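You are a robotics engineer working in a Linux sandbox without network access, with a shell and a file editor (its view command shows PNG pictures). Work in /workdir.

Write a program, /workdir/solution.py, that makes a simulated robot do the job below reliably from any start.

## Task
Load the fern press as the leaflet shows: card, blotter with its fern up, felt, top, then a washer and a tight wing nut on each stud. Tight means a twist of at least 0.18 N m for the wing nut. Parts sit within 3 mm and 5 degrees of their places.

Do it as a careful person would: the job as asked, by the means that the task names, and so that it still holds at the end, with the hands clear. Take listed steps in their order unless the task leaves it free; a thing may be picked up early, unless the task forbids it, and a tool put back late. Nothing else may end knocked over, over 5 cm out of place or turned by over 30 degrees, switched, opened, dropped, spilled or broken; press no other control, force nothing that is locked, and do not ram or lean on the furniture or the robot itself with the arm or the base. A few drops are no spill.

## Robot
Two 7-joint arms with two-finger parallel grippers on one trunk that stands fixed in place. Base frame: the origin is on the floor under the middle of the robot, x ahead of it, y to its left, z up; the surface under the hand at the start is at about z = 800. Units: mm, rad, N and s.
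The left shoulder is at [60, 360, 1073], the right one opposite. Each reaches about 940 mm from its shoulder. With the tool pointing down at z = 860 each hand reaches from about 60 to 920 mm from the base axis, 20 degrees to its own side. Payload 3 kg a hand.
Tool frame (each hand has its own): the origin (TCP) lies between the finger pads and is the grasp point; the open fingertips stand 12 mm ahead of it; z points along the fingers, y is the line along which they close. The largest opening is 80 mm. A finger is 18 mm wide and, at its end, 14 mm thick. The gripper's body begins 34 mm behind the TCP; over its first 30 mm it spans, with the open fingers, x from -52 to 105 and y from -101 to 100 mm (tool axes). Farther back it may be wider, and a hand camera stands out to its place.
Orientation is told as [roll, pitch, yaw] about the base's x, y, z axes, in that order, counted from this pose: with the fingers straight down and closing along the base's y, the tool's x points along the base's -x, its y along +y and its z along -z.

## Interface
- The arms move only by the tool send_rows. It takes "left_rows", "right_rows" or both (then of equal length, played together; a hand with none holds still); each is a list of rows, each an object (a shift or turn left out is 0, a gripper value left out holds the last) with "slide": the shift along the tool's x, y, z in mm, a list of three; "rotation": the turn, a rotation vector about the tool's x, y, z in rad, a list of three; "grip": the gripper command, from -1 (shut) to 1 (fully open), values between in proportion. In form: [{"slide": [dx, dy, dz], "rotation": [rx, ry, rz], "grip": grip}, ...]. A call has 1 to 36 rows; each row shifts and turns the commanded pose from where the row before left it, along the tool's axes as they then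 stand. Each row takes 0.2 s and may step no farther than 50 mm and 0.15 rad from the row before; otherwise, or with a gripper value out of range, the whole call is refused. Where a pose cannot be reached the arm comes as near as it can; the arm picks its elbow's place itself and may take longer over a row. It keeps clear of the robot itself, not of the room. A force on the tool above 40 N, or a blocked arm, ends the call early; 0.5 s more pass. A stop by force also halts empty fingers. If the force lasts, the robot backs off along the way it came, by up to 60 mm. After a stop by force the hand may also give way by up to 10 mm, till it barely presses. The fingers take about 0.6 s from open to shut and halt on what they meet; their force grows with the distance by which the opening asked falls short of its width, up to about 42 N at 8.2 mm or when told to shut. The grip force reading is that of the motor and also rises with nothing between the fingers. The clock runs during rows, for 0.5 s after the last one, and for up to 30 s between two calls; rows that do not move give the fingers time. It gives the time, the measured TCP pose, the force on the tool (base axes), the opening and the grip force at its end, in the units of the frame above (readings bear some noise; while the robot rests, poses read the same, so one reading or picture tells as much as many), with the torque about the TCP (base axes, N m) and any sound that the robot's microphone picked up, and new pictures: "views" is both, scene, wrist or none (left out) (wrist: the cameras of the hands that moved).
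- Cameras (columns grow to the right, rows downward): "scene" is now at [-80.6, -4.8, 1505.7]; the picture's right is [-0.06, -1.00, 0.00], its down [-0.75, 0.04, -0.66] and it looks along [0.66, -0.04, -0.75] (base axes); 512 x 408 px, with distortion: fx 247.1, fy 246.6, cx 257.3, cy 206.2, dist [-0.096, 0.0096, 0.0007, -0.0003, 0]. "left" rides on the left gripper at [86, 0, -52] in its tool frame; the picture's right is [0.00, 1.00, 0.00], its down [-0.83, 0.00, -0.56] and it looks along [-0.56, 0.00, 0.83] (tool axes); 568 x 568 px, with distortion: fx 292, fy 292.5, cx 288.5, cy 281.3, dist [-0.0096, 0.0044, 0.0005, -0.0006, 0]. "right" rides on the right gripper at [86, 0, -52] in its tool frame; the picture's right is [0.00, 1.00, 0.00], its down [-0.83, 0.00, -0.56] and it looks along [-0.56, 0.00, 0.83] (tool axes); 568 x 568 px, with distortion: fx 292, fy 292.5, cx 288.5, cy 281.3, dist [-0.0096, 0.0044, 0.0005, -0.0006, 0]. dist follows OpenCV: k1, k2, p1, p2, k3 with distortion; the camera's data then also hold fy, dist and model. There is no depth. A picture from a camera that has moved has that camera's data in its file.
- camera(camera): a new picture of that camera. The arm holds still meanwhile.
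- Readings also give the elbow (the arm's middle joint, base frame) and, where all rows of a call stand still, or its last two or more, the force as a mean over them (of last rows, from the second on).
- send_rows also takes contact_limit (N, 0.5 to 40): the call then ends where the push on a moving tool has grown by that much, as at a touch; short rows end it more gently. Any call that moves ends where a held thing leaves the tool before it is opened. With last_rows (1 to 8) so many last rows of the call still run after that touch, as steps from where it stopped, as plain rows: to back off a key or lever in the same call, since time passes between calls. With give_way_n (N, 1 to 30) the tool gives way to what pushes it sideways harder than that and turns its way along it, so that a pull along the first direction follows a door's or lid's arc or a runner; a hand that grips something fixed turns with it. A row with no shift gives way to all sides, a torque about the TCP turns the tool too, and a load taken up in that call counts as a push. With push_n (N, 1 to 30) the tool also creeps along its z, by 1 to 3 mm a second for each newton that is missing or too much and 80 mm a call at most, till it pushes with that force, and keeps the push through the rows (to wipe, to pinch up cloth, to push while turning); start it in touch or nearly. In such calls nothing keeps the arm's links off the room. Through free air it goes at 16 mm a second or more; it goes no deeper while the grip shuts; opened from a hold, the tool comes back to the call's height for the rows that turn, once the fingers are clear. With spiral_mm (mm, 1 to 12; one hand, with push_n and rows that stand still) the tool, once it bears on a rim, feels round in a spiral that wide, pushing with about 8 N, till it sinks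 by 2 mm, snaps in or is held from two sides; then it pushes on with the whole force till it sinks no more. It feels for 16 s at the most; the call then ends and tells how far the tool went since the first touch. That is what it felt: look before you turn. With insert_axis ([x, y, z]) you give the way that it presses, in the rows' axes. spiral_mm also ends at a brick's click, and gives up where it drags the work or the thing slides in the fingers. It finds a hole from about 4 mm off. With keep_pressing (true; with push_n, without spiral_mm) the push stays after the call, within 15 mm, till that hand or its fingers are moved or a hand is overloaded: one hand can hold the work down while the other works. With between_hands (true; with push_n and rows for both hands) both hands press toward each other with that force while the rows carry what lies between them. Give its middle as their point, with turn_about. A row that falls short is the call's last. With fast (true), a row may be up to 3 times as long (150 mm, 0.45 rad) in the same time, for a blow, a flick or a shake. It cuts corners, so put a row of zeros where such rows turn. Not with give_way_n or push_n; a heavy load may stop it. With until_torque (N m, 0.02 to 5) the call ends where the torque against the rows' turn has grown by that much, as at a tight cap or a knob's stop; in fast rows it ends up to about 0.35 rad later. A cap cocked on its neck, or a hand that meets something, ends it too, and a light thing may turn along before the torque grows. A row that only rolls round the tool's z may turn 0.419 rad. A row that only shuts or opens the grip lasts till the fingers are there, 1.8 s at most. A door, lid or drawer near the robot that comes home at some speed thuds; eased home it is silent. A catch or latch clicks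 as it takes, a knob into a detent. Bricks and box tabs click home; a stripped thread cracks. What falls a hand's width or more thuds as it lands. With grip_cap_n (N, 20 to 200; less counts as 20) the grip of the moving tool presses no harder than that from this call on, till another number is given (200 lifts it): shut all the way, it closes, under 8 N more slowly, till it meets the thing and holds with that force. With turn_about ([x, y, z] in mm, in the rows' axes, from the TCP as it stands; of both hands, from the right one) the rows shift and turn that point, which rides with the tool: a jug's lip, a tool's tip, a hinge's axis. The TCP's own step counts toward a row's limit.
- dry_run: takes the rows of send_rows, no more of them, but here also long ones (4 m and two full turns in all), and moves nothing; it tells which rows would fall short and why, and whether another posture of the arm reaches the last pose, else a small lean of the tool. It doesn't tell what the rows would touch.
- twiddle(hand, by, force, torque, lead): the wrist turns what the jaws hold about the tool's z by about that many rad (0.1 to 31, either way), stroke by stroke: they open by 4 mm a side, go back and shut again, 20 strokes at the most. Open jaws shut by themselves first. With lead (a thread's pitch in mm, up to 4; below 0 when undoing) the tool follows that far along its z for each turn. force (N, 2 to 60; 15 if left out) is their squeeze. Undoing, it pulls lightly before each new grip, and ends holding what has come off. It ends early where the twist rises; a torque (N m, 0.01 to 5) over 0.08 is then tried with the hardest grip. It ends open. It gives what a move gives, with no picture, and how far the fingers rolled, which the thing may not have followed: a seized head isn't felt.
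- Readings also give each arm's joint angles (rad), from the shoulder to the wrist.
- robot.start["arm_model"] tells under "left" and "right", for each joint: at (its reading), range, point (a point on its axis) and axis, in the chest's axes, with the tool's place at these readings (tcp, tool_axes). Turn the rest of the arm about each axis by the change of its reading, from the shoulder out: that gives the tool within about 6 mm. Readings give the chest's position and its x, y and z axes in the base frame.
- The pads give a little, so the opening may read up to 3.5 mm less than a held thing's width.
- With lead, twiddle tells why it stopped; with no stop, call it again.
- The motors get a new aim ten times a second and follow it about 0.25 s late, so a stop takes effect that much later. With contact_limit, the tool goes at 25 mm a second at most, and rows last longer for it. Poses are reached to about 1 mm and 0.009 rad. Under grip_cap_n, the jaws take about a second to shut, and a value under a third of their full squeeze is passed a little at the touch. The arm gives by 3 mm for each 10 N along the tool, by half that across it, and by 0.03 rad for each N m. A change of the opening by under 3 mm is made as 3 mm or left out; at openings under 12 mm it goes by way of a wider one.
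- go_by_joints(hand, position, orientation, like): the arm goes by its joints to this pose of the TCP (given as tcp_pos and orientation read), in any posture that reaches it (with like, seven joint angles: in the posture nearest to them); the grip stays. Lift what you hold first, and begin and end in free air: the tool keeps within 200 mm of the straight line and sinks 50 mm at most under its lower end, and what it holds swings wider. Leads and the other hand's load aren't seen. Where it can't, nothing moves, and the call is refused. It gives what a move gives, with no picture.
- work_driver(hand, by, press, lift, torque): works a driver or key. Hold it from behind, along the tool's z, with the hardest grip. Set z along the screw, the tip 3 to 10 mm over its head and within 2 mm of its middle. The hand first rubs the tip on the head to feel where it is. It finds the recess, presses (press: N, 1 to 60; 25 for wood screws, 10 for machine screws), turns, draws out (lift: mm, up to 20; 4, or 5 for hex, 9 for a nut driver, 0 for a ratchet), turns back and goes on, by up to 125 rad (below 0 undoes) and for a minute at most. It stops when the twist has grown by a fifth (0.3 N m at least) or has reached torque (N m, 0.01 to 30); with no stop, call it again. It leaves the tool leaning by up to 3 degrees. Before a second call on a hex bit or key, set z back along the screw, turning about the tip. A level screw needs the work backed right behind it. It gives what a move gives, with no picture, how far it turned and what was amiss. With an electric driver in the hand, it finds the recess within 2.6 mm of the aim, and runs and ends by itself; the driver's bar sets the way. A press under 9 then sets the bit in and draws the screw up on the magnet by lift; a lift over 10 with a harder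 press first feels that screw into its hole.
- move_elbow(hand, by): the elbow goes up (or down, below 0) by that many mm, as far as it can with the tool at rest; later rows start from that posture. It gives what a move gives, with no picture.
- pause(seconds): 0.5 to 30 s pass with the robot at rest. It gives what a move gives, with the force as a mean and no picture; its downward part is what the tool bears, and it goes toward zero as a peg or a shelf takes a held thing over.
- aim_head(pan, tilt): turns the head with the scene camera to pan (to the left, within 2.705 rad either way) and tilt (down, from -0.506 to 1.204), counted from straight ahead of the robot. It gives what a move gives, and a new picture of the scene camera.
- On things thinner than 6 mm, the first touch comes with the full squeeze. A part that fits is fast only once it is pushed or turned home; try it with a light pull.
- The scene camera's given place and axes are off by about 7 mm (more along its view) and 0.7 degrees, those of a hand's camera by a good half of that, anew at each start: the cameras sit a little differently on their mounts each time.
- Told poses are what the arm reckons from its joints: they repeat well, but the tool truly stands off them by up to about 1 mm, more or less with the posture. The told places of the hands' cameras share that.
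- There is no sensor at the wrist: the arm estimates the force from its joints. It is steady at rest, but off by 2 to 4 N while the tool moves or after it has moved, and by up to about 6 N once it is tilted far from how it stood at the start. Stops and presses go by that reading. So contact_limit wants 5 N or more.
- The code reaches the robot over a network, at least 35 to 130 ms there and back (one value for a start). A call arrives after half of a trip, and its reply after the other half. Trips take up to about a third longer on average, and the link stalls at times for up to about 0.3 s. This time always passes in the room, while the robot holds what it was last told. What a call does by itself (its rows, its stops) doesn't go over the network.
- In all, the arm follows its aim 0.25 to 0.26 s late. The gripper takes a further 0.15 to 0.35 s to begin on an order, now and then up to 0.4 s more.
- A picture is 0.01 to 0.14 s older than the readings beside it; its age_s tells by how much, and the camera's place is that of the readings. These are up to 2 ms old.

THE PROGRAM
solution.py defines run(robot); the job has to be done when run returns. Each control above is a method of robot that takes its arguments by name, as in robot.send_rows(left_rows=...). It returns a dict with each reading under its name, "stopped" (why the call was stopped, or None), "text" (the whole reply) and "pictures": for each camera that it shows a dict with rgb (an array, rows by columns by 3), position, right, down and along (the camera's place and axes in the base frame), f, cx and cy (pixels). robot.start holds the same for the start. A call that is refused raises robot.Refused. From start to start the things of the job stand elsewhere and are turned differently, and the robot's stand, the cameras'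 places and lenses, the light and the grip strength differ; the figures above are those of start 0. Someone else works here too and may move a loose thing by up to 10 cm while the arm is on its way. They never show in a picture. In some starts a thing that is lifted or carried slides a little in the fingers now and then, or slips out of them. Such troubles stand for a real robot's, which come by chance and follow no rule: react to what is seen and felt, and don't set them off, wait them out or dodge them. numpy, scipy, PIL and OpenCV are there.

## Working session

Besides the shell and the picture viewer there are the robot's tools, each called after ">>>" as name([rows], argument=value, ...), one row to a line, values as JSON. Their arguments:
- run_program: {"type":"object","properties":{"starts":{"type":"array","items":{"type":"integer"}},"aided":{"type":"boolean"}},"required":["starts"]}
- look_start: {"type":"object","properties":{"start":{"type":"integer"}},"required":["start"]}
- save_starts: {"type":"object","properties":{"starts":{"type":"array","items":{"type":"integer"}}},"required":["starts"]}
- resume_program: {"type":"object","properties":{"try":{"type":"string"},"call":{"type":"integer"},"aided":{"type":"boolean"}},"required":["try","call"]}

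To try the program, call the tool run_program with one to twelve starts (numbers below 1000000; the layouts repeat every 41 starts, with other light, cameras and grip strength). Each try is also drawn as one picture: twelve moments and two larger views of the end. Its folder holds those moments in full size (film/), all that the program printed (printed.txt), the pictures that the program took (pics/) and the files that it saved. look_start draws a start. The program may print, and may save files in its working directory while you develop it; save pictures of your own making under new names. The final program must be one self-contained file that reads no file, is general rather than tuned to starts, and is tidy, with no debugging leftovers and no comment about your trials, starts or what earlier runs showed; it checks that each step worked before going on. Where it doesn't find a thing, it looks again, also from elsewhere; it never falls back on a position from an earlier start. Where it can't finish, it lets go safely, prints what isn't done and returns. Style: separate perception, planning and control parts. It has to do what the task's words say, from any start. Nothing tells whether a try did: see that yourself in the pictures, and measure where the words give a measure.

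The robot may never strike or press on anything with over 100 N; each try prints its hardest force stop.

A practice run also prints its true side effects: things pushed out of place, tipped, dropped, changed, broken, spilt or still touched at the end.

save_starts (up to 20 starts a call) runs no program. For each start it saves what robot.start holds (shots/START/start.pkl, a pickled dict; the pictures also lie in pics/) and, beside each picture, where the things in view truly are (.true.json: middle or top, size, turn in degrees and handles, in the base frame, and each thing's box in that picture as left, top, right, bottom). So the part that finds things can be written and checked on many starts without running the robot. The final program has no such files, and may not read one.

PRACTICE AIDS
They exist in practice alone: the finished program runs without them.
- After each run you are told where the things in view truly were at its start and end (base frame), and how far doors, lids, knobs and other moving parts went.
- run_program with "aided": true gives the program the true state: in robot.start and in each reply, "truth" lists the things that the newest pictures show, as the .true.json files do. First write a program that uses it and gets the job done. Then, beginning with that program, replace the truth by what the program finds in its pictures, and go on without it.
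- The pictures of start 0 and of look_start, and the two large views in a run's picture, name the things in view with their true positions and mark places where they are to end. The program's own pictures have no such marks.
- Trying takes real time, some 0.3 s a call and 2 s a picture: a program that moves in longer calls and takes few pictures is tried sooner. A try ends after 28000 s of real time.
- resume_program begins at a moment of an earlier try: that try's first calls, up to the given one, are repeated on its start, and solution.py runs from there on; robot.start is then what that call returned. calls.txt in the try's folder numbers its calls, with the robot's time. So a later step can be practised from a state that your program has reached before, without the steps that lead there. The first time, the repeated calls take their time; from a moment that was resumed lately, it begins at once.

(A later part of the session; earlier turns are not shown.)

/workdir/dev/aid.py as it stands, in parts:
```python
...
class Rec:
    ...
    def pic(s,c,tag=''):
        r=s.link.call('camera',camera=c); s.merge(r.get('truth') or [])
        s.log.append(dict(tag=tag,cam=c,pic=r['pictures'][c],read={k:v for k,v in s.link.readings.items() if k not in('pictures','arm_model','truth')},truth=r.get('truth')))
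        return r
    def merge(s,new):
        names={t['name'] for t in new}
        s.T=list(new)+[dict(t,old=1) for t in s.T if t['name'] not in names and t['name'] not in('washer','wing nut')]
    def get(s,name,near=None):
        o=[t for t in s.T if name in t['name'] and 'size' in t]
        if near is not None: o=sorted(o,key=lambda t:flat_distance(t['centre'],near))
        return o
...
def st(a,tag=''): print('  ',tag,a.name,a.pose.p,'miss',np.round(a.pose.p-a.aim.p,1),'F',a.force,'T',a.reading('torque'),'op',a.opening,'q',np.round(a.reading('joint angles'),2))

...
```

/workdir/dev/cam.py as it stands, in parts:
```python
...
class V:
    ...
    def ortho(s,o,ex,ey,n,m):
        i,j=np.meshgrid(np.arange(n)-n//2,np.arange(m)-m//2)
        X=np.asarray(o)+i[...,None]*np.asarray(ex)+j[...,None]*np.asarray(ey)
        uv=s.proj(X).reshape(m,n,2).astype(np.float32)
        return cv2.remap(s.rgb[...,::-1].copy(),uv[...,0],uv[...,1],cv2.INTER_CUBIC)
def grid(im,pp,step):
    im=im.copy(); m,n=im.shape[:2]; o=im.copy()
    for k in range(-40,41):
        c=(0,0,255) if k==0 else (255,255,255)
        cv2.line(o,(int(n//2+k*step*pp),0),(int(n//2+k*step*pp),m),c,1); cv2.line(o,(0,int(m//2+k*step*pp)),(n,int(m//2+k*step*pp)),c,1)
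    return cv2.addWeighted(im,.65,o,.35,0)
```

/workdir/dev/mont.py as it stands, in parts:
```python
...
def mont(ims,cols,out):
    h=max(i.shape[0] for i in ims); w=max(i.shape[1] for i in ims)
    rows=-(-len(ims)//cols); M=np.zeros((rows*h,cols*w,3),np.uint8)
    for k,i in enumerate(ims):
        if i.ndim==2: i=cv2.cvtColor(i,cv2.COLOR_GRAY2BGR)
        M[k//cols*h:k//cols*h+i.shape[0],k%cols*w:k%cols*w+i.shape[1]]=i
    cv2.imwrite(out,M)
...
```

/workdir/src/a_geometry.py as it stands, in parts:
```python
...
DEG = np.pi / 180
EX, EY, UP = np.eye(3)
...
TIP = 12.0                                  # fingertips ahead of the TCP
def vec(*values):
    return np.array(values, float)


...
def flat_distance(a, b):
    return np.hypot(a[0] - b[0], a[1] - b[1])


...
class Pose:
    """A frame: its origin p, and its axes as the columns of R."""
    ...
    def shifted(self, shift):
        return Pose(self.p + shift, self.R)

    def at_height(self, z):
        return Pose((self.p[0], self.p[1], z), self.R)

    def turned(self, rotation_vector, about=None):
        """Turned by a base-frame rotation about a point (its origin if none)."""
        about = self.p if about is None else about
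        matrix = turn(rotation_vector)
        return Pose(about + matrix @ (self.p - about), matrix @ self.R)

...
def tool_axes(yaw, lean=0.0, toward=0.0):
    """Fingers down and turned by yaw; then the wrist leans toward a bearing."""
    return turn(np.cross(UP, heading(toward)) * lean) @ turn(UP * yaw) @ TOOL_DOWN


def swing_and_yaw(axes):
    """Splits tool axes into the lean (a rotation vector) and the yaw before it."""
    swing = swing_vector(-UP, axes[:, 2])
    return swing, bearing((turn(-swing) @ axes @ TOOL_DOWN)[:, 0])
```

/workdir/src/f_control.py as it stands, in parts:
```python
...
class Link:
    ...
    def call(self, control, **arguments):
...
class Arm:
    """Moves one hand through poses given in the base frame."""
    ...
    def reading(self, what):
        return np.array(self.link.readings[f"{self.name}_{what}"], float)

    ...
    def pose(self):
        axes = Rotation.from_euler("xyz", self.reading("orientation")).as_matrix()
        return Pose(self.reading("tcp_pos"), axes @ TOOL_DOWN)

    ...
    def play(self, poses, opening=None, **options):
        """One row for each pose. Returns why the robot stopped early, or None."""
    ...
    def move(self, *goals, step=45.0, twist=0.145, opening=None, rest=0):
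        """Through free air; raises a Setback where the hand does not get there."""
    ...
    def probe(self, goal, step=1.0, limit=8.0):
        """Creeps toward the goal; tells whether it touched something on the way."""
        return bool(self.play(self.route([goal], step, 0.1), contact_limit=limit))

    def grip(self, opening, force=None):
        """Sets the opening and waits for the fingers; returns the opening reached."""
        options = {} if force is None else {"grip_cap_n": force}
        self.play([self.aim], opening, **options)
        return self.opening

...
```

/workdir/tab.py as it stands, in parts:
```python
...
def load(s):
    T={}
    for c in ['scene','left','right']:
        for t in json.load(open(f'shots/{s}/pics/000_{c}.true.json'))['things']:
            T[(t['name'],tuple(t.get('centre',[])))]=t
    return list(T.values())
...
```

```bash
cd /workdir
cat > dev/e6.py <<'EOF'
def body(link,rec):
    R=Arm(link,'right'); a=Arm(link,'left'); c_=a.name; p=vec(616.6,59,871)
    def tz(): return a.reading('torque')[2]
    def say(t):
        rec.merge(link.readings.get('truth') or [])
        rec.say(f'{t} {swing_and_yaw(a.pose.R)[1]/DEG:.0f} {a.pose.p} F {a.force} T {tz()} op {a.opening} RF {R.force}','nut','press top',near=p)
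    ax=tool_axes(-90*DEG,65*DEG,-90*DEG); f=Pose(vec(677,-63,851.5+8.2)-ax[:,2]*TIP,ax)
    R.move(R.aim.at_height(950),f.at_height(950),f.shifted(UP*5),opening=0); R.probe(f.shifted(-UP*5)); st(R,'touch'); R.play([R.aim.shifted(-UP*2.5)]); st(R,'press')
    a.move(Pose(p,tool_axes(-45*DEG)).at_height(1000),Pose(p+UP*40,tool_axes(-45*DEG)),opening=46); rec.pic('scene'); rec.pic(c_); a.move(Pose(p,tool_axes(-45*DEG)),step=10); say('there')
    for k in range(3):
        a.grip(0); say('grip')
        for i in range(1,10):
            r=a.play([a.aim.turned(-UP*10*DEG),a.aim.turned(-UP*20*DEG)],until_torque=.6); say('')
            if r: break
        a.grip(46); say('open')
        if r: break
        a.move(Pose(p,tool_axes(-45*DEG))); say('back')
    r=link.call('twiddle',hand='left',by=3,torque=.3,lead=1); say('twiddle')
EOF
cat src/a_geometry.py src/d_kin.py src/f_control.py dev/aid.py dev/e6.py > solution.py
```

```text
(no output)
```

>>> resume_program(try="016_start4", call=256, aided=true)

```text
start 4: the program ran to its end; ended at 463 s after 44 calls; force stops 0; side effects: fern top is still touched; picture: runs/019_start4/film.png
truly, at the start (base frame, mm): brown backing card middle [745.0, -215.0, 879.0], turned -90.0 degrees; fern blotter middle [635.0, -215.0, 879.0], turned -90.0 degrees; blue felt pad middle [690.0, -215.0, 879.0], turned -90.0 degrees; press top middle [680.0, 215.0, 839.0], turned -90.0 degrees; washer middle [530.0, 75.0, 818.0], turned -90.0 degrees; washer middle [530.0, 25.0, 818.0], turned -90.0 degrees; washer middle [530.0, -25.0, 818.0], turned -90.0 degrees; washer middle [530.0, -75.0, 818.0], turned -90.0 degrees; wing nut middle [543.0, 116.0, 816.0], turned -101.0 degrees; wing nut middle [486.0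, -89.0, 816.0], turned 22.0 degrees; wing nut middle [507.0, -137.0, 816.0], turned 57.0 degrees; wing nut middle [564.0, -224.0, 816.0], turned 106.0 degrees; fern press board middle [630.0, 0.0, 814.0], turned -90.0 degrees; press base middle [675.0, 0.0, 838.0], turned -90.0 degrees; fern press leaflet middle [925.0, 201.0, 933.0], turned -90.0 degrees
truly, at the end (base frame, mm): press top middle [677.0, -1.0, 854.0], turned -90.0 degrees; washer middle [616.0, 58.0, 851.0], turned -118.0 degrees; washer middle [629.0, -59.0, 851.0], turned -68.0 degrees; washer middle [738.0, 90.0, 810.0], turned -43.0 degrees; washer middle [546.0, -83.0, 810.0], turned -62.0 degrees; wing nut middle [544.0, 118.0, 816.0], turned -101.0 degrees; wing nut middle [488.0, -88.0, 816.0], turned 22.0 degrees; wing nut middle [506.0, -138.0, 816.0], turned 57.0 degrees; wing nut middle [617.0, 59.0, 861.0], turned 167.0 degrees; press base middle [677.0, -1.0, 838.0], turned -90.0 degrees; fern press board middle [630.0, 0.0, 814.0], turned -90.0 degrees; fern press leaflet middle [925.0, 201.0, 933.0], turned -90.0 degrees; dish of linseed oil middle [1040.0, -80.0, 811.0], turned 90.0 degrees; paint dish middle [1050.0, -200.0, 811.0], turned 90.0 degrees; top plan chest drawer middle [792.0, -320.0, 532.0], slid to 0.0 (shut 0.0, open 613.0)
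truly, parts that move: top plan chest drawer slides from 0 (shut) to 613 (open) mm: 0 at the start, 0 to 0 on the way, 0 at the end
```

```bash
cd /workdir; tail -n +2 $(ls -d runs/*_start4 | tail -1)/out.txt | sed "s/'wing nut', //; s/'ress top', //" | cut -c1-260
```

```text
   !! send_rows ["stopped in row 11 (right hand): the force on the tool changed by as much as was asked; the commanded pose now lies on the row's line, as far along as the tool got"]
   touch right [677.  -72.9 865.1] miss [0. 0. 0.] F [-1.8  3.1  2.4] T [ 0.19 -0.04 -0.08] op 0.0 q [-0.21  0.78  0.53  1.78  1.17  0.84  0.81]
   press right [676.9 -73.4 864.6] miss [-0.1 -0.5  2. ] F [-1.8  1.8  5.8] T [ 0.31 -0.02 -0.08] op 0.0 q [-0.22  0.78  0.53  1.78  1.17  0.84  0.8 ]
402s/55 there -45 [617.   59.2 870. ] F [ 1.1 -4.1 -0.6] T 0.02 op 45.5 RF [-1.3  1.7  7. ] ([616, 59, 863], 135, 0) ([677, -1, 855], -90, 0)
403s/65 grip -45 [616.6  59.  870.3] F [ 1.9 -3.5 -0.9] T 0.04 op 12.8 RF [-1.3  1.7  7.4] ([617, 59, 863], 135, 0) ([677, -1, 855], -90, 0)
404s/71  -65 [616.6  58.9 870.3] F [ 0.4 -5.1  2.2] T 0.12 op 12.8 RF [-1.3  1.7  7.3] ([617, 59, 863], 115, 0) ([677, -1, 855], -90, 0)
405s/77  -85 [616.5  58.9 870.2] F [-0.5 -3.8  0. ] T 0.07 op 12.8 RF [-1.3  1.7  7.2] ([617, 59, 863], 95, 0) ([677, -1, 855], -90, 0)
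406s/83  -105 [616.6  59.1 870.2] F [-2.6 -4.6  1.2] T 0.17 op 12.8 RF [-1.3  1.7  7.3] ([617, 59, 863], 75, 0) ([677, -1, 855], -90, 0)
407s/89  -125 [616.6  59.1 870.1] F [-1.4 -2.9  1.3] T 0.09 op 12.8 RF [-1.3  1.7  7.3] ([617, 59, 863], 55, 0) ([677, -1, 855], -90, 0)
408s/95  -145 [616.5  59.2 870.1] F [-2.3 -4.9  1.5] T 0.05 op 12.8 RF [-1.3  1.7  7.3] ([617, 59, 863], 35, 0) ([677, -1, 855], -90, 0)
410s/102  -165 [616.5  59.3 870. ] F [-1.7 -3.7  0.5] T 0.14 op 12.8 RF [-1.3  1.7  7.2] ([617, 59, 863], 15, 0) ([677, -1, 855], -90, 0)
410s/109  175 [616.6  59.4 869.9] F [-1.2 -3.2  1.7] T -0.05 op 12.8 RF [-1.3  1.7  7.2] ([617, 59, 863], -5, 0) ([677, -1, 855], -90, 0)
411s/116  155 [616.7  59.5 869.8] F [-2.6 -5.1  0.1] T -0.09 op 12.8 RF [-1.3  1.7  7.4] ([617, 59, 863], -25, 0) ([678, -1, 855], -90, 0)
412s/123  135 [616.5  59.4 869.9] F [ 1.4 -4.4  0.4] T 0.03 op 12.8 RF [-1.3  1.6  7.4] ([617, 59, 863], -45, 0) ([678, -1, 855], -90, 0)
414s/131 open 135 [616.9  59.6 870.5] F [ 1.7 -4.1 -0.2] T 0.02 op 45.7 RF [-1.3  1.7  7.4] ([617, 59, 863], -45, 0) ([678, -1, 855], -90, 0)
419s/156 back -45 [617.3  59.4 870.6] F [ 0.8 -3.7  0.1] T -0.07 op 45.7 RF [-1.2  2.4  5.9] ([617, 59, 863], -45, 0) ([678, -1, 855], -90, 0)
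420s/164 grip -45 [617.   59.2 870.6] F [ 0.6 -3.9  0.3] T -0.07 op 12.6 RF [-1.2  2.4  6. ] ([617, 59, 863], -45, 0) ([678, -1, 855], -90, 0)
421s/171  -65 [616.9  59.1 870.5] F [ 0.8 -2.5 -1.5] T -0.09 op 12.6 RF [-1.2  2.4  6.1] ([617, 59, 863], -64, 0) ([678, -1, 855], -90, 0)
422s/180  -85 [616.8  59.1 870.4] F [ 0.5 -2.   2.6] T -0.05 op 12.6 RF [-1.3  2.4  6. ] ([617, 59, 863], -85, 0) ([678, -1, 855], -90, 0)
423s/189  -105 [616.8  59.1 870.4] F [-2.9 -2.3  2.5] T 0.02 op 12.6 RF [-1.2  2.4  6.1] ([617, 59, 863], -104, 0) ([678, -1, 855], -90, 0)
424s/197  -125 [616.6  59.2 870.3] F [ 1.  -5.3  0.6] T 0.02 op 12.4 RF [-1.3  2.4  6.2] ([617, 59, 863], -125, 0) ([678, -1, 855], -90, 0)
425s/205  -145 [616.6  59.3 870.2] F [-0.6 -3.3  0.6] T 0.0 op 12.6 RF [-1.3  2.4  6. ] ([617, 59, 862], -144, 0) ([678, -1, 855], -90, 0)
426s/213  -165 [616.6  59.4 870.1] F [-2.1 -3.3  1.7] T 0.08 op 12.6 RF [-1.2  2.4  6. ] ([617, 59, 862], -164, 0) ([678, -1, 855], -90, 0)
427s/222  175 [616.6  59.4 870.1] F [-1.4 -5.7  0.7] T 0.05 op 12.4 RF [-1.2  2.4  5.8] ([617, 59, 862], 176, 0) ([678, -1, 855], -90, 0)
428s/232  155 [616.7  59.6 870. ] F [ 0.3 -4.3 -0.5] T -0.01 op 12.6 RF [-1.2  2.4  6. ] ([617, 59, 862], 156, 0) ([678, -1, 855], -90, 0)
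429s/242  135 [616.7  59.5 870.1] F [ 1.5 -2.8  0.6] T 0.06 op 12.4 RF [-1.2  2.4  6.1] ([617, 59, 862], 136, 0) ([678, -1, 855], -90, 0)
430s/253 open 135 [616.5  59.5 870.2] F [ 1.2 -2.9  0.6] T 0.04 op 45.5 RF [-1.2  2.4  6. ] ([617, 59, 862], 136, 0) ([678, -1, 855], -90, 0)
435s/294 back -45 [616.5  59.1 870.6] F [ 1.7 -4.5 -1.2] T 0.06 op 45.5 RF [-0.9  3.6  5.9] ([617, 59, 862], 136, 0) ([678, -1, 855], -90, 0)
437s/311 grip -45 [616.7  59.6 870.7] F [-0.8 -3.4  0.1] T 0.05 op 12.6 RF [-0.9  3.5  5.8] ([617, 59, 862], 136, 0) ([678, -1, 855], -90, 0)
438s/319  -65 [616.7  59.5 870.6] F [ 2.5 -5.4  0.9] T -0.03 op 12.6 RF [-0.9  3.5  5.8] ([617, 59, 862], 116, 0) ([678, -1, 855], -90, 0)
439s/325  -85 [616.9  59.6 870.5] F [ 2.4 -3.9 -0.4] T 0.09 op 12.6 RF [-0.9  3.5  5.8] ([617, 59, 862], 96, 0) ([678, -1, 855], -90, 0)
440s/331  -105 [616.9  59.6 870.4] F [-1.3 -2.5  1.6] T 0.04 op 12.4 RF [-0.7  3.5  5.8] ([617, 59, 862], 76, 0) ([678, -1, 855], -90, 0)
441s/337  -125 [617.   59.6 870.4] F [ 2.4 -2.7  1.9] T 0.04 op 12.6 RF [-0.9  3.6  6.1] ([617, 59, 862], 56, 0) ([677, -1, 855], -90, 0)
442s/343  -145 [617.   59.5 870.3] F [ 0.6 -4.2  1.1] T 0.09 op 12.6 RF [-0.9  3.4  6.1] ([617, 59, 862], 36, 0) ([677, -1, 855], -90, 0)
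443s/349  -165 [617.1  59.4 870.2] F [ 2.7 -4.3  1.2] T 0.09 op 12.6 RF [-0.9  3.5  6. ] ([617, 59, 862], 16, 0) ([677, -1, 855], -90, 0)
444s/355  175 [617.1  59.2 870. ] F [ 0.9 -2.9 -0.2] T 0.04 op 12.6 RF [-0.9  3.5  5.9] ([617, 59, 862], -4, 0) ([677, -1, 855], -90, 0)
445s/360  155 [617.1  59.1 869.9] F [ 2.5 -2.5  0.1] T 0.05 op 12.6 RF [-0.9  3.5  6. ] ([617, 59, 862], -24, 0) ([677, -1, 855], -90, 0)
447s/370  135 [617.   59.  869.9] F [ 0.  -5.8  2.2] T -0.02 op 12.6 RF [-1.   3.5  6.1] ([617, 59, 862], -44, 0) ([677, -1, 855], -90, 0)
449s/380 open 135 [616.7  59.1 870.7] F [ 1.8 -3.9  2.3] T -0.01 op 45.5 RF [-1.   3.4  6. ] ([617, 59, 862], -44, 0) ([677, -1, 855], -90, 0)
454s/405 back -45 [617.4  59.8 870.6] F [ 2. -2.  1.] T 0.06 op 45.5 RF [-1.4  2.9  6.1] ([617, 59, 862], -44, 0) ([677, -1, 855], -90, 0)
   !! twiddle ['fingers rolled: 3.002', 'strokes: 2']
463s/465 twiddle 143 [616.6  60.2 870.2] F [ 2.9 -2.4 -0.4] T 0.0 op 22.3 RF [-1.5  2.8  5.7] ([617, 59, 861], 167, 0) ([677, -1, 854], -90, 0)
```

```bash
cd /workdir && tail -n 2 runs/019_start4/calls.txt
cat > dev/e6.py <<'EOF'
def body(link,rec):
    a=min((Arm(link,n) for n in('left','right')),key=lambda a:flat_distance(a.pose.p,(616,59)))
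    for t in (.2,.3,.5):
        r=link.call('twiddle',hand=a.name,by=14,torque=t,lead=1); st(a,f'twiddle {swing_and_yaw(a.pose.R)[1]/DEG:.0f} {link.readings["clock"]}'); rec.pic(a.name); rec.pic('scene')
EOF
cat src/a_geometry.py src/d_kin.py src/f_control.py dev/aid.py dev/e6.py > solution.py
```

```text
299 454.0 s send_rows
300 463.3 s twiddle
```

>>> resume_program(try="016_start4", call=256)

```text
start 4: the program ran to its end; ended at 503 s after 9 calls; force stops 0; side effects: none; picture: runs/020_start4/film.png
truly, at the start (base frame, mm): brown backing card middle [745.0, -215.0, 879.0], turned -90.0 degrees; fern blotter middle [635.0, -215.0, 879.0], turned -90.0 degrees; blue felt pad middle [690.0, -215.0, 879.0], turned -90.0 degrees; press top middle [680.0, 215.0, 839.0], turned -90.0 degrees; washer middle [530.0, 75.0, 818.0], turned -90.0 degrees; washer middle [530.0, 25.0, 818.0], turned -90.0 degrees; washer middle [530.0, -25.0, 818.0], turned -90.0 degrees; washer middle [530.0, -75.0, 818.0], turned -90.0 degrees; wing nut middle [543.0, 116.0, 816.0], turned -101.0 degrees; wing nut middle [486.0, -89.0, 816.0], turned 22.0 degrees; wing nut middle [507.0, -137.0, 816.0], turned 57.0 degrees; wing nut middle [564.0, -224.0, 816.0], turned 106.0 degrees; fern press board middle [630.0, 0.0, 814.0], turned -90.0 degrees; press base middle [675.0, 0.0, 838.0], turned -90.0 degrees; fern press leaflet middle [925.0, 201.0, 933.0], turned -90.0 degrees
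truly, at the end (base frame, mm): brown backing card middle [613.0, -37.0, 828.0], turned -140.0 degrees; fern blotter middle [613.0, -37.0, 832.0], turned 40.0 degrees; blue felt pad middle [612.0, -37.0, 837.0], turned -140.0 degrees; press top middle [612.0, -35.0, 856.0], turned -140.0 degrees; washer middle [619.0, 49.0, 852.0], turned -167.0 degrees; washer middle [596.0, -50.0, 853.0], turned -120.0 degrees; washer middle [718.0, 93.0, 810.0], turned -47.0 degrees; wing nut middle [527.0, 135.0, 816.0], turned -105.0 degrees; wing nut middle [473.0, -115.0, 816.0], turned 53.0 degrees; wing nut middle [619.0, 50.0, 863.0], turned -68.0 degrees; fern press board middle [605.0, 11.0, 814.0], turned -94.0 degrees; press base middle [611.0, -35.0, 838.0], turned -140.0 degrees; fern press leaflet middle [925.0, 201.0, 933.0], turned -90.0 degrees
```

>>> resume_program(try="019_start4", call=300)

```text
start 4: the program ran to its end; ended at 562 s after 9 calls; force stops 0; side effects: fern top is still touched; picture: runs/021_start4/film.png
truly, at the start (base frame, mm): brown backing card middle [745.0, -215.0, 879.0], turned -90.0 degrees; fern blotter middle [635.0, -215.0, 879.0], turned -90.0 degrees; blue felt pad middle [690.0, -215.0, 879.0], turned -90.0 degrees; press top middle [680.0, 215.0, 839.0], turned -90.0 degrees; washer middle [530.0, 75.0, 818.0], turned -90.0 degrees; washer middle [530.0, 25.0, 818.0], turned -90.0 degrees; washer middle [530.0, -25.0, 818.0], turned -90.0 degrees; washer middle [530.0, -75.0, 818.0], turned -90.0 degrees; wing nut middle [543.0, 116.0, 816.0], turned -101.0 degrees; wing nut middle [486.0, -89.0, 816.0], turned 22.0 degrees; wing nut middle [507.0, -137.0, 816.0], turned 57.0 degrees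; wing nut middle [564.0, -224.0, 816.0], turned 106.0 degrees; fern press board middle [630.0, 0.0, 814.0], turned -90.0 degrees; press base middle [675.0, 0.0, 838.0], turned -90.0 degrees; fern press leaflet middle [925.0, 201.0, 933.0], turned -90.0 degrees
truly, at the end (base frame, mm): brown backing card middle [677.0, -3.0, 828.0], turned -94.0 degrees; fern blotter middle [677.0, -3.0, 831.0], turned 86.0 degrees; press top middle [675.0, -3.0, 854.0], turned -94.0 degrees; washer middle [619.0, 61.0, 850.0], turned -124.0 degrees; washer middle [624.0, -57.0, 851.0], turned -70.0 degrees; washer middle [738.0, 90.0, 810.0], turned -43.0 degrees; washer middle [546.0, -83.0, 810.0], turned -62.0 degrees; wing nut middle [544.0, 118.0, 816.0], turned -101.0 degrees; wing nut middle [488.0, -88.0, 816.0], turned 22.0 degrees; wing nut middle [506.0, -138.0, 816.0], turned 57.0 degrees; wing nut middle [619.0, 61.0, 861.0], turned -38.0 degrees; press base middle [675.0, -3.0, 838.0], turned -94.0 degrees; fern press board middle [630.0, 0.0, 814.0], turned -90.0 degrees; fern press leaflet middle [925.0, 201.0, 933.0], turned -90.0 degrees; dish of linseed oil middle [1040.0, -80.0, 811.0], turned 90.0 degrees; paint dish middle [1050.0, -200.0, 811.0], turned 90.0 degrees
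truly, parts that move: top plan chest drawer slides from 0 (shut) to 613 (open) mm: 0 at the start, 0 to 0 on the way, 0 at the end
```

```bash
cd /workdir; for d in $(ls -d runs/*_start4 | tail -2); do tail -n +2 $d/out.txt | cut -c1-300; done
```

```text
   !! twiddle ['fingers rolled: 3.456', 'strokes: 6', 'stopped: the twist at the wrist rose to the torque asked for']
   twiddle 50 418.9 right [616.   59.6 870. ] miss [-0.9  0.7 -0.9] F [-2.1  1.2  0.1] T [-0.02 -0.29 -0.03] op 22.1 q [ 0.45  0.7   0.24  1.59 -0.2   0.87 -0.1 ]
   !! twiddle ['fingers rolled: 2.234', 'strokes: 3', 'stopped: the twist at the wrist rose to the torque asked for']
   twiddle -56 437.6 right [615.5  59.2 869.9] miss [-1.4  0.3 -1. ] F [-1.2  0.9  0.5] T [ 0.06 -0.13 -0.07] op 21.4 q [ 0.73  0.69 -0.1   1.6   0.08  0.86  1.59]
   !! twiddle ['fingers rolled: 3.613', 'strokes: 5']
   twiddle 87 503.1 right [617.5  53.4 871.2] miss [ 0.6 -5.5  0.3] F [0.2 2.5 1.9] T [-0.13 -0.02 -0.12] op 41.6 q [ 0.36  0.71  0.34  1.6  -0.29  0.88 -0.72]
   !! twiddle ['fingers rolled: 6.912', 'strokes: 7']
   twiddle -60 536.0 left [618.8  60.  870.1] miss [ 2.3  0.2 -0.2] F [ 1.5 -3.   0.4] T [ 0.17  0.1  -0.06] op 41.2 q [ 0.25  0.54  0.26  1.87 -0.19  0.76 -0.43]
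   !! twiddle ['fingers rolled: 0.035', 'strokes: 2', 'stopped: the twist at the wrist rose to the torque asked for']
   twiddle -66 549.1 left [617.9  60.  870.9] miss [1.4 0.2 0.6] F [ 1.2 -3.4  2. ] T [ 0.24  0.11 -0.02] op 20.7 q [ 0.23  0.54  0.28  1.88 -0.2   0.76 -0.53]
   !! twiddle ['fingers rolled: 0.035', 'strokes: 2', 'stopped: the twist at the wrist rose to the torque asked for']
   twiddle -72 561.4 left [617.4  60.9 871.7] miss [0.9 1.1 1.4] F [ 1.9 -3.8  1.3] T [ 0.34  0.18 -0.01] op 21.4 q [ 0.21  0.53  0.3   1.89 -0.22  0.76 -0.63]
```

```bash
cd /workdir
python - <<'EOF'
import pickle,sys,cv2,numpy as np
sys.path.insert(0,'dev'); from mont import mont
ims=[]
for s in range(41):
    S=pickle.load(open(f'shots/{s}/start.pkl','rb')); im=S['pictures']['scene']['rgb'][110:360,110:440,::-1]
    im=cv2.resize(im,None,fx=.8,fy=.8,interpolation=cv2.INTER_AREA).copy(); cv2.putText(im,str(s),(3,14),0,.5,(0,0,255),1); ims.append(im)
mont(ims,7,'pics/a.png')
p=S['pictures']['left']; print({k:v for k,v in p.items() if k!='rgb'})
EOF
```

```text
{'position': array([ 430.3,  258.1, 1180.2]), 'right': array([-2.0e-04,  1.0e+00,  1.2e-03]), 'down': array([ 8.271e-01, -5.000e-04,  5.621e-01]), 'along': array([ 0.5621,  0.0011, -0.8271]), 'f': 292.0, 'cx': 288.5, 'cy': 281.3, 'fy': 292.5, 'dist': array([-0.0096,  0.0044,  0.0005, -0.0006,  0.    ]), 'model': 'radial', 'age_s': 0.015}
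```

View /workdir/pics/a.png

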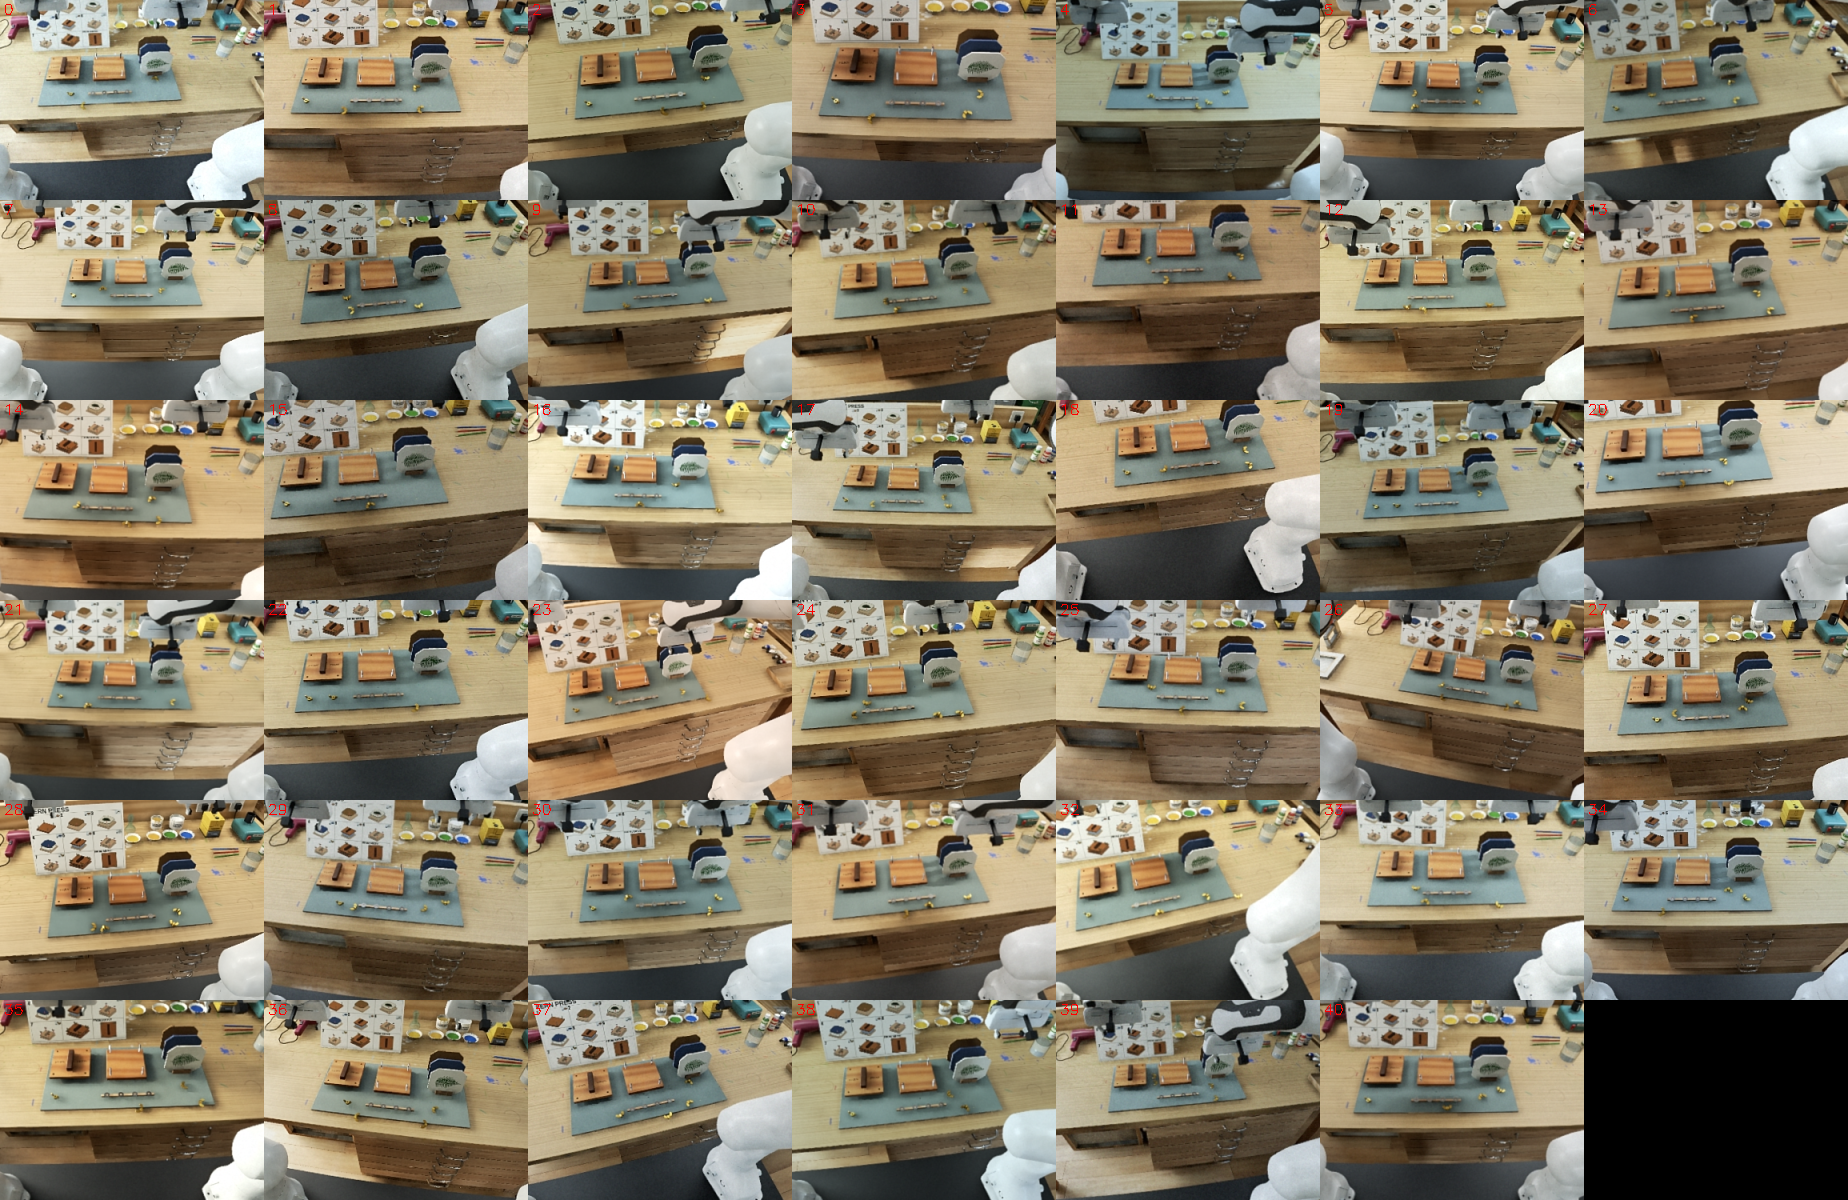

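```bash
cd /workdir && python - <<'EOF'
import pickle,sys,cv2,numpy as np
sys.path.insert(0,'dev'); from mont import mont; from cam import *
L=pickle.load(open('runs/005_start0/log.pkl','rb')); L2=pickle.load(open('runs/006_start0/log.pkl','rb'))
print([(i,e['tag'],e['cam'],e['read'].get(e['cam']+'_opening')) for i,e in enumerate(L2)])
ims=[]
for e in (L[8],[e for e in L2 if e['cam']!='scene' and e['read'][e['cam']+'_opening']<20][0]):
    v=V(e,np.load(f"dev/cal0{e['cam']}.npy")); print(e['read'][e['cam']+'_opening'])
    ims.append(grid(v.ortho(v.tp+v.tR@[9,0,-15],v.tR[:,1]/5,-v.tR[:,2]/5,800,360),5,10))
M=pickle.load(open('runs/015_start4/log.pkl','rb')); N=pickle.load(open('runs/010_start4/log.pkl','rb'))
for e in [e for e in M if e['tag'] in('held nut','held up nut')]+[N[18]]:
    ims.append(cv2.resize(e['pic']['rgb'][335:425,190:390,::-1],None,fx=4,fy=4,interpolation=cv2.INTER_CUBIC))
ims.append(cv2.resize(N[19]['pic']['rgb'][260:350,230:430,::-1],None,fx=4,fy=4,interpolation=cv2.INTER_CUBIC))
ims.append(cv2.resize(N[27]['pic']['rgb'][260:350,180:380,::-1],None,fx=4,fy=4,interpolation=cv2.INTER_CUBIC))
mont(ims,2,'pics/a.png')
EOF
```

```text
[(0, '', 'left', 35.0), (1, '', 'left', 13.0), (2, '', 'left', 13.0), (3, '', 'left', 13.0), (4, '', 'right', 80.1), (5, '', 'left', 13.0), (6, '', 'left', 13.0), (7, '', 'left', 13.0), (8, '', 'left', 42.5), (9, '', 'right', 80.1), (10, '', 'left', 41.6), (11, '', 'right', 80.1), (12, '', 'left', 41.6), (13, '', 'right', 80.1)]
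80.1
13.0
```

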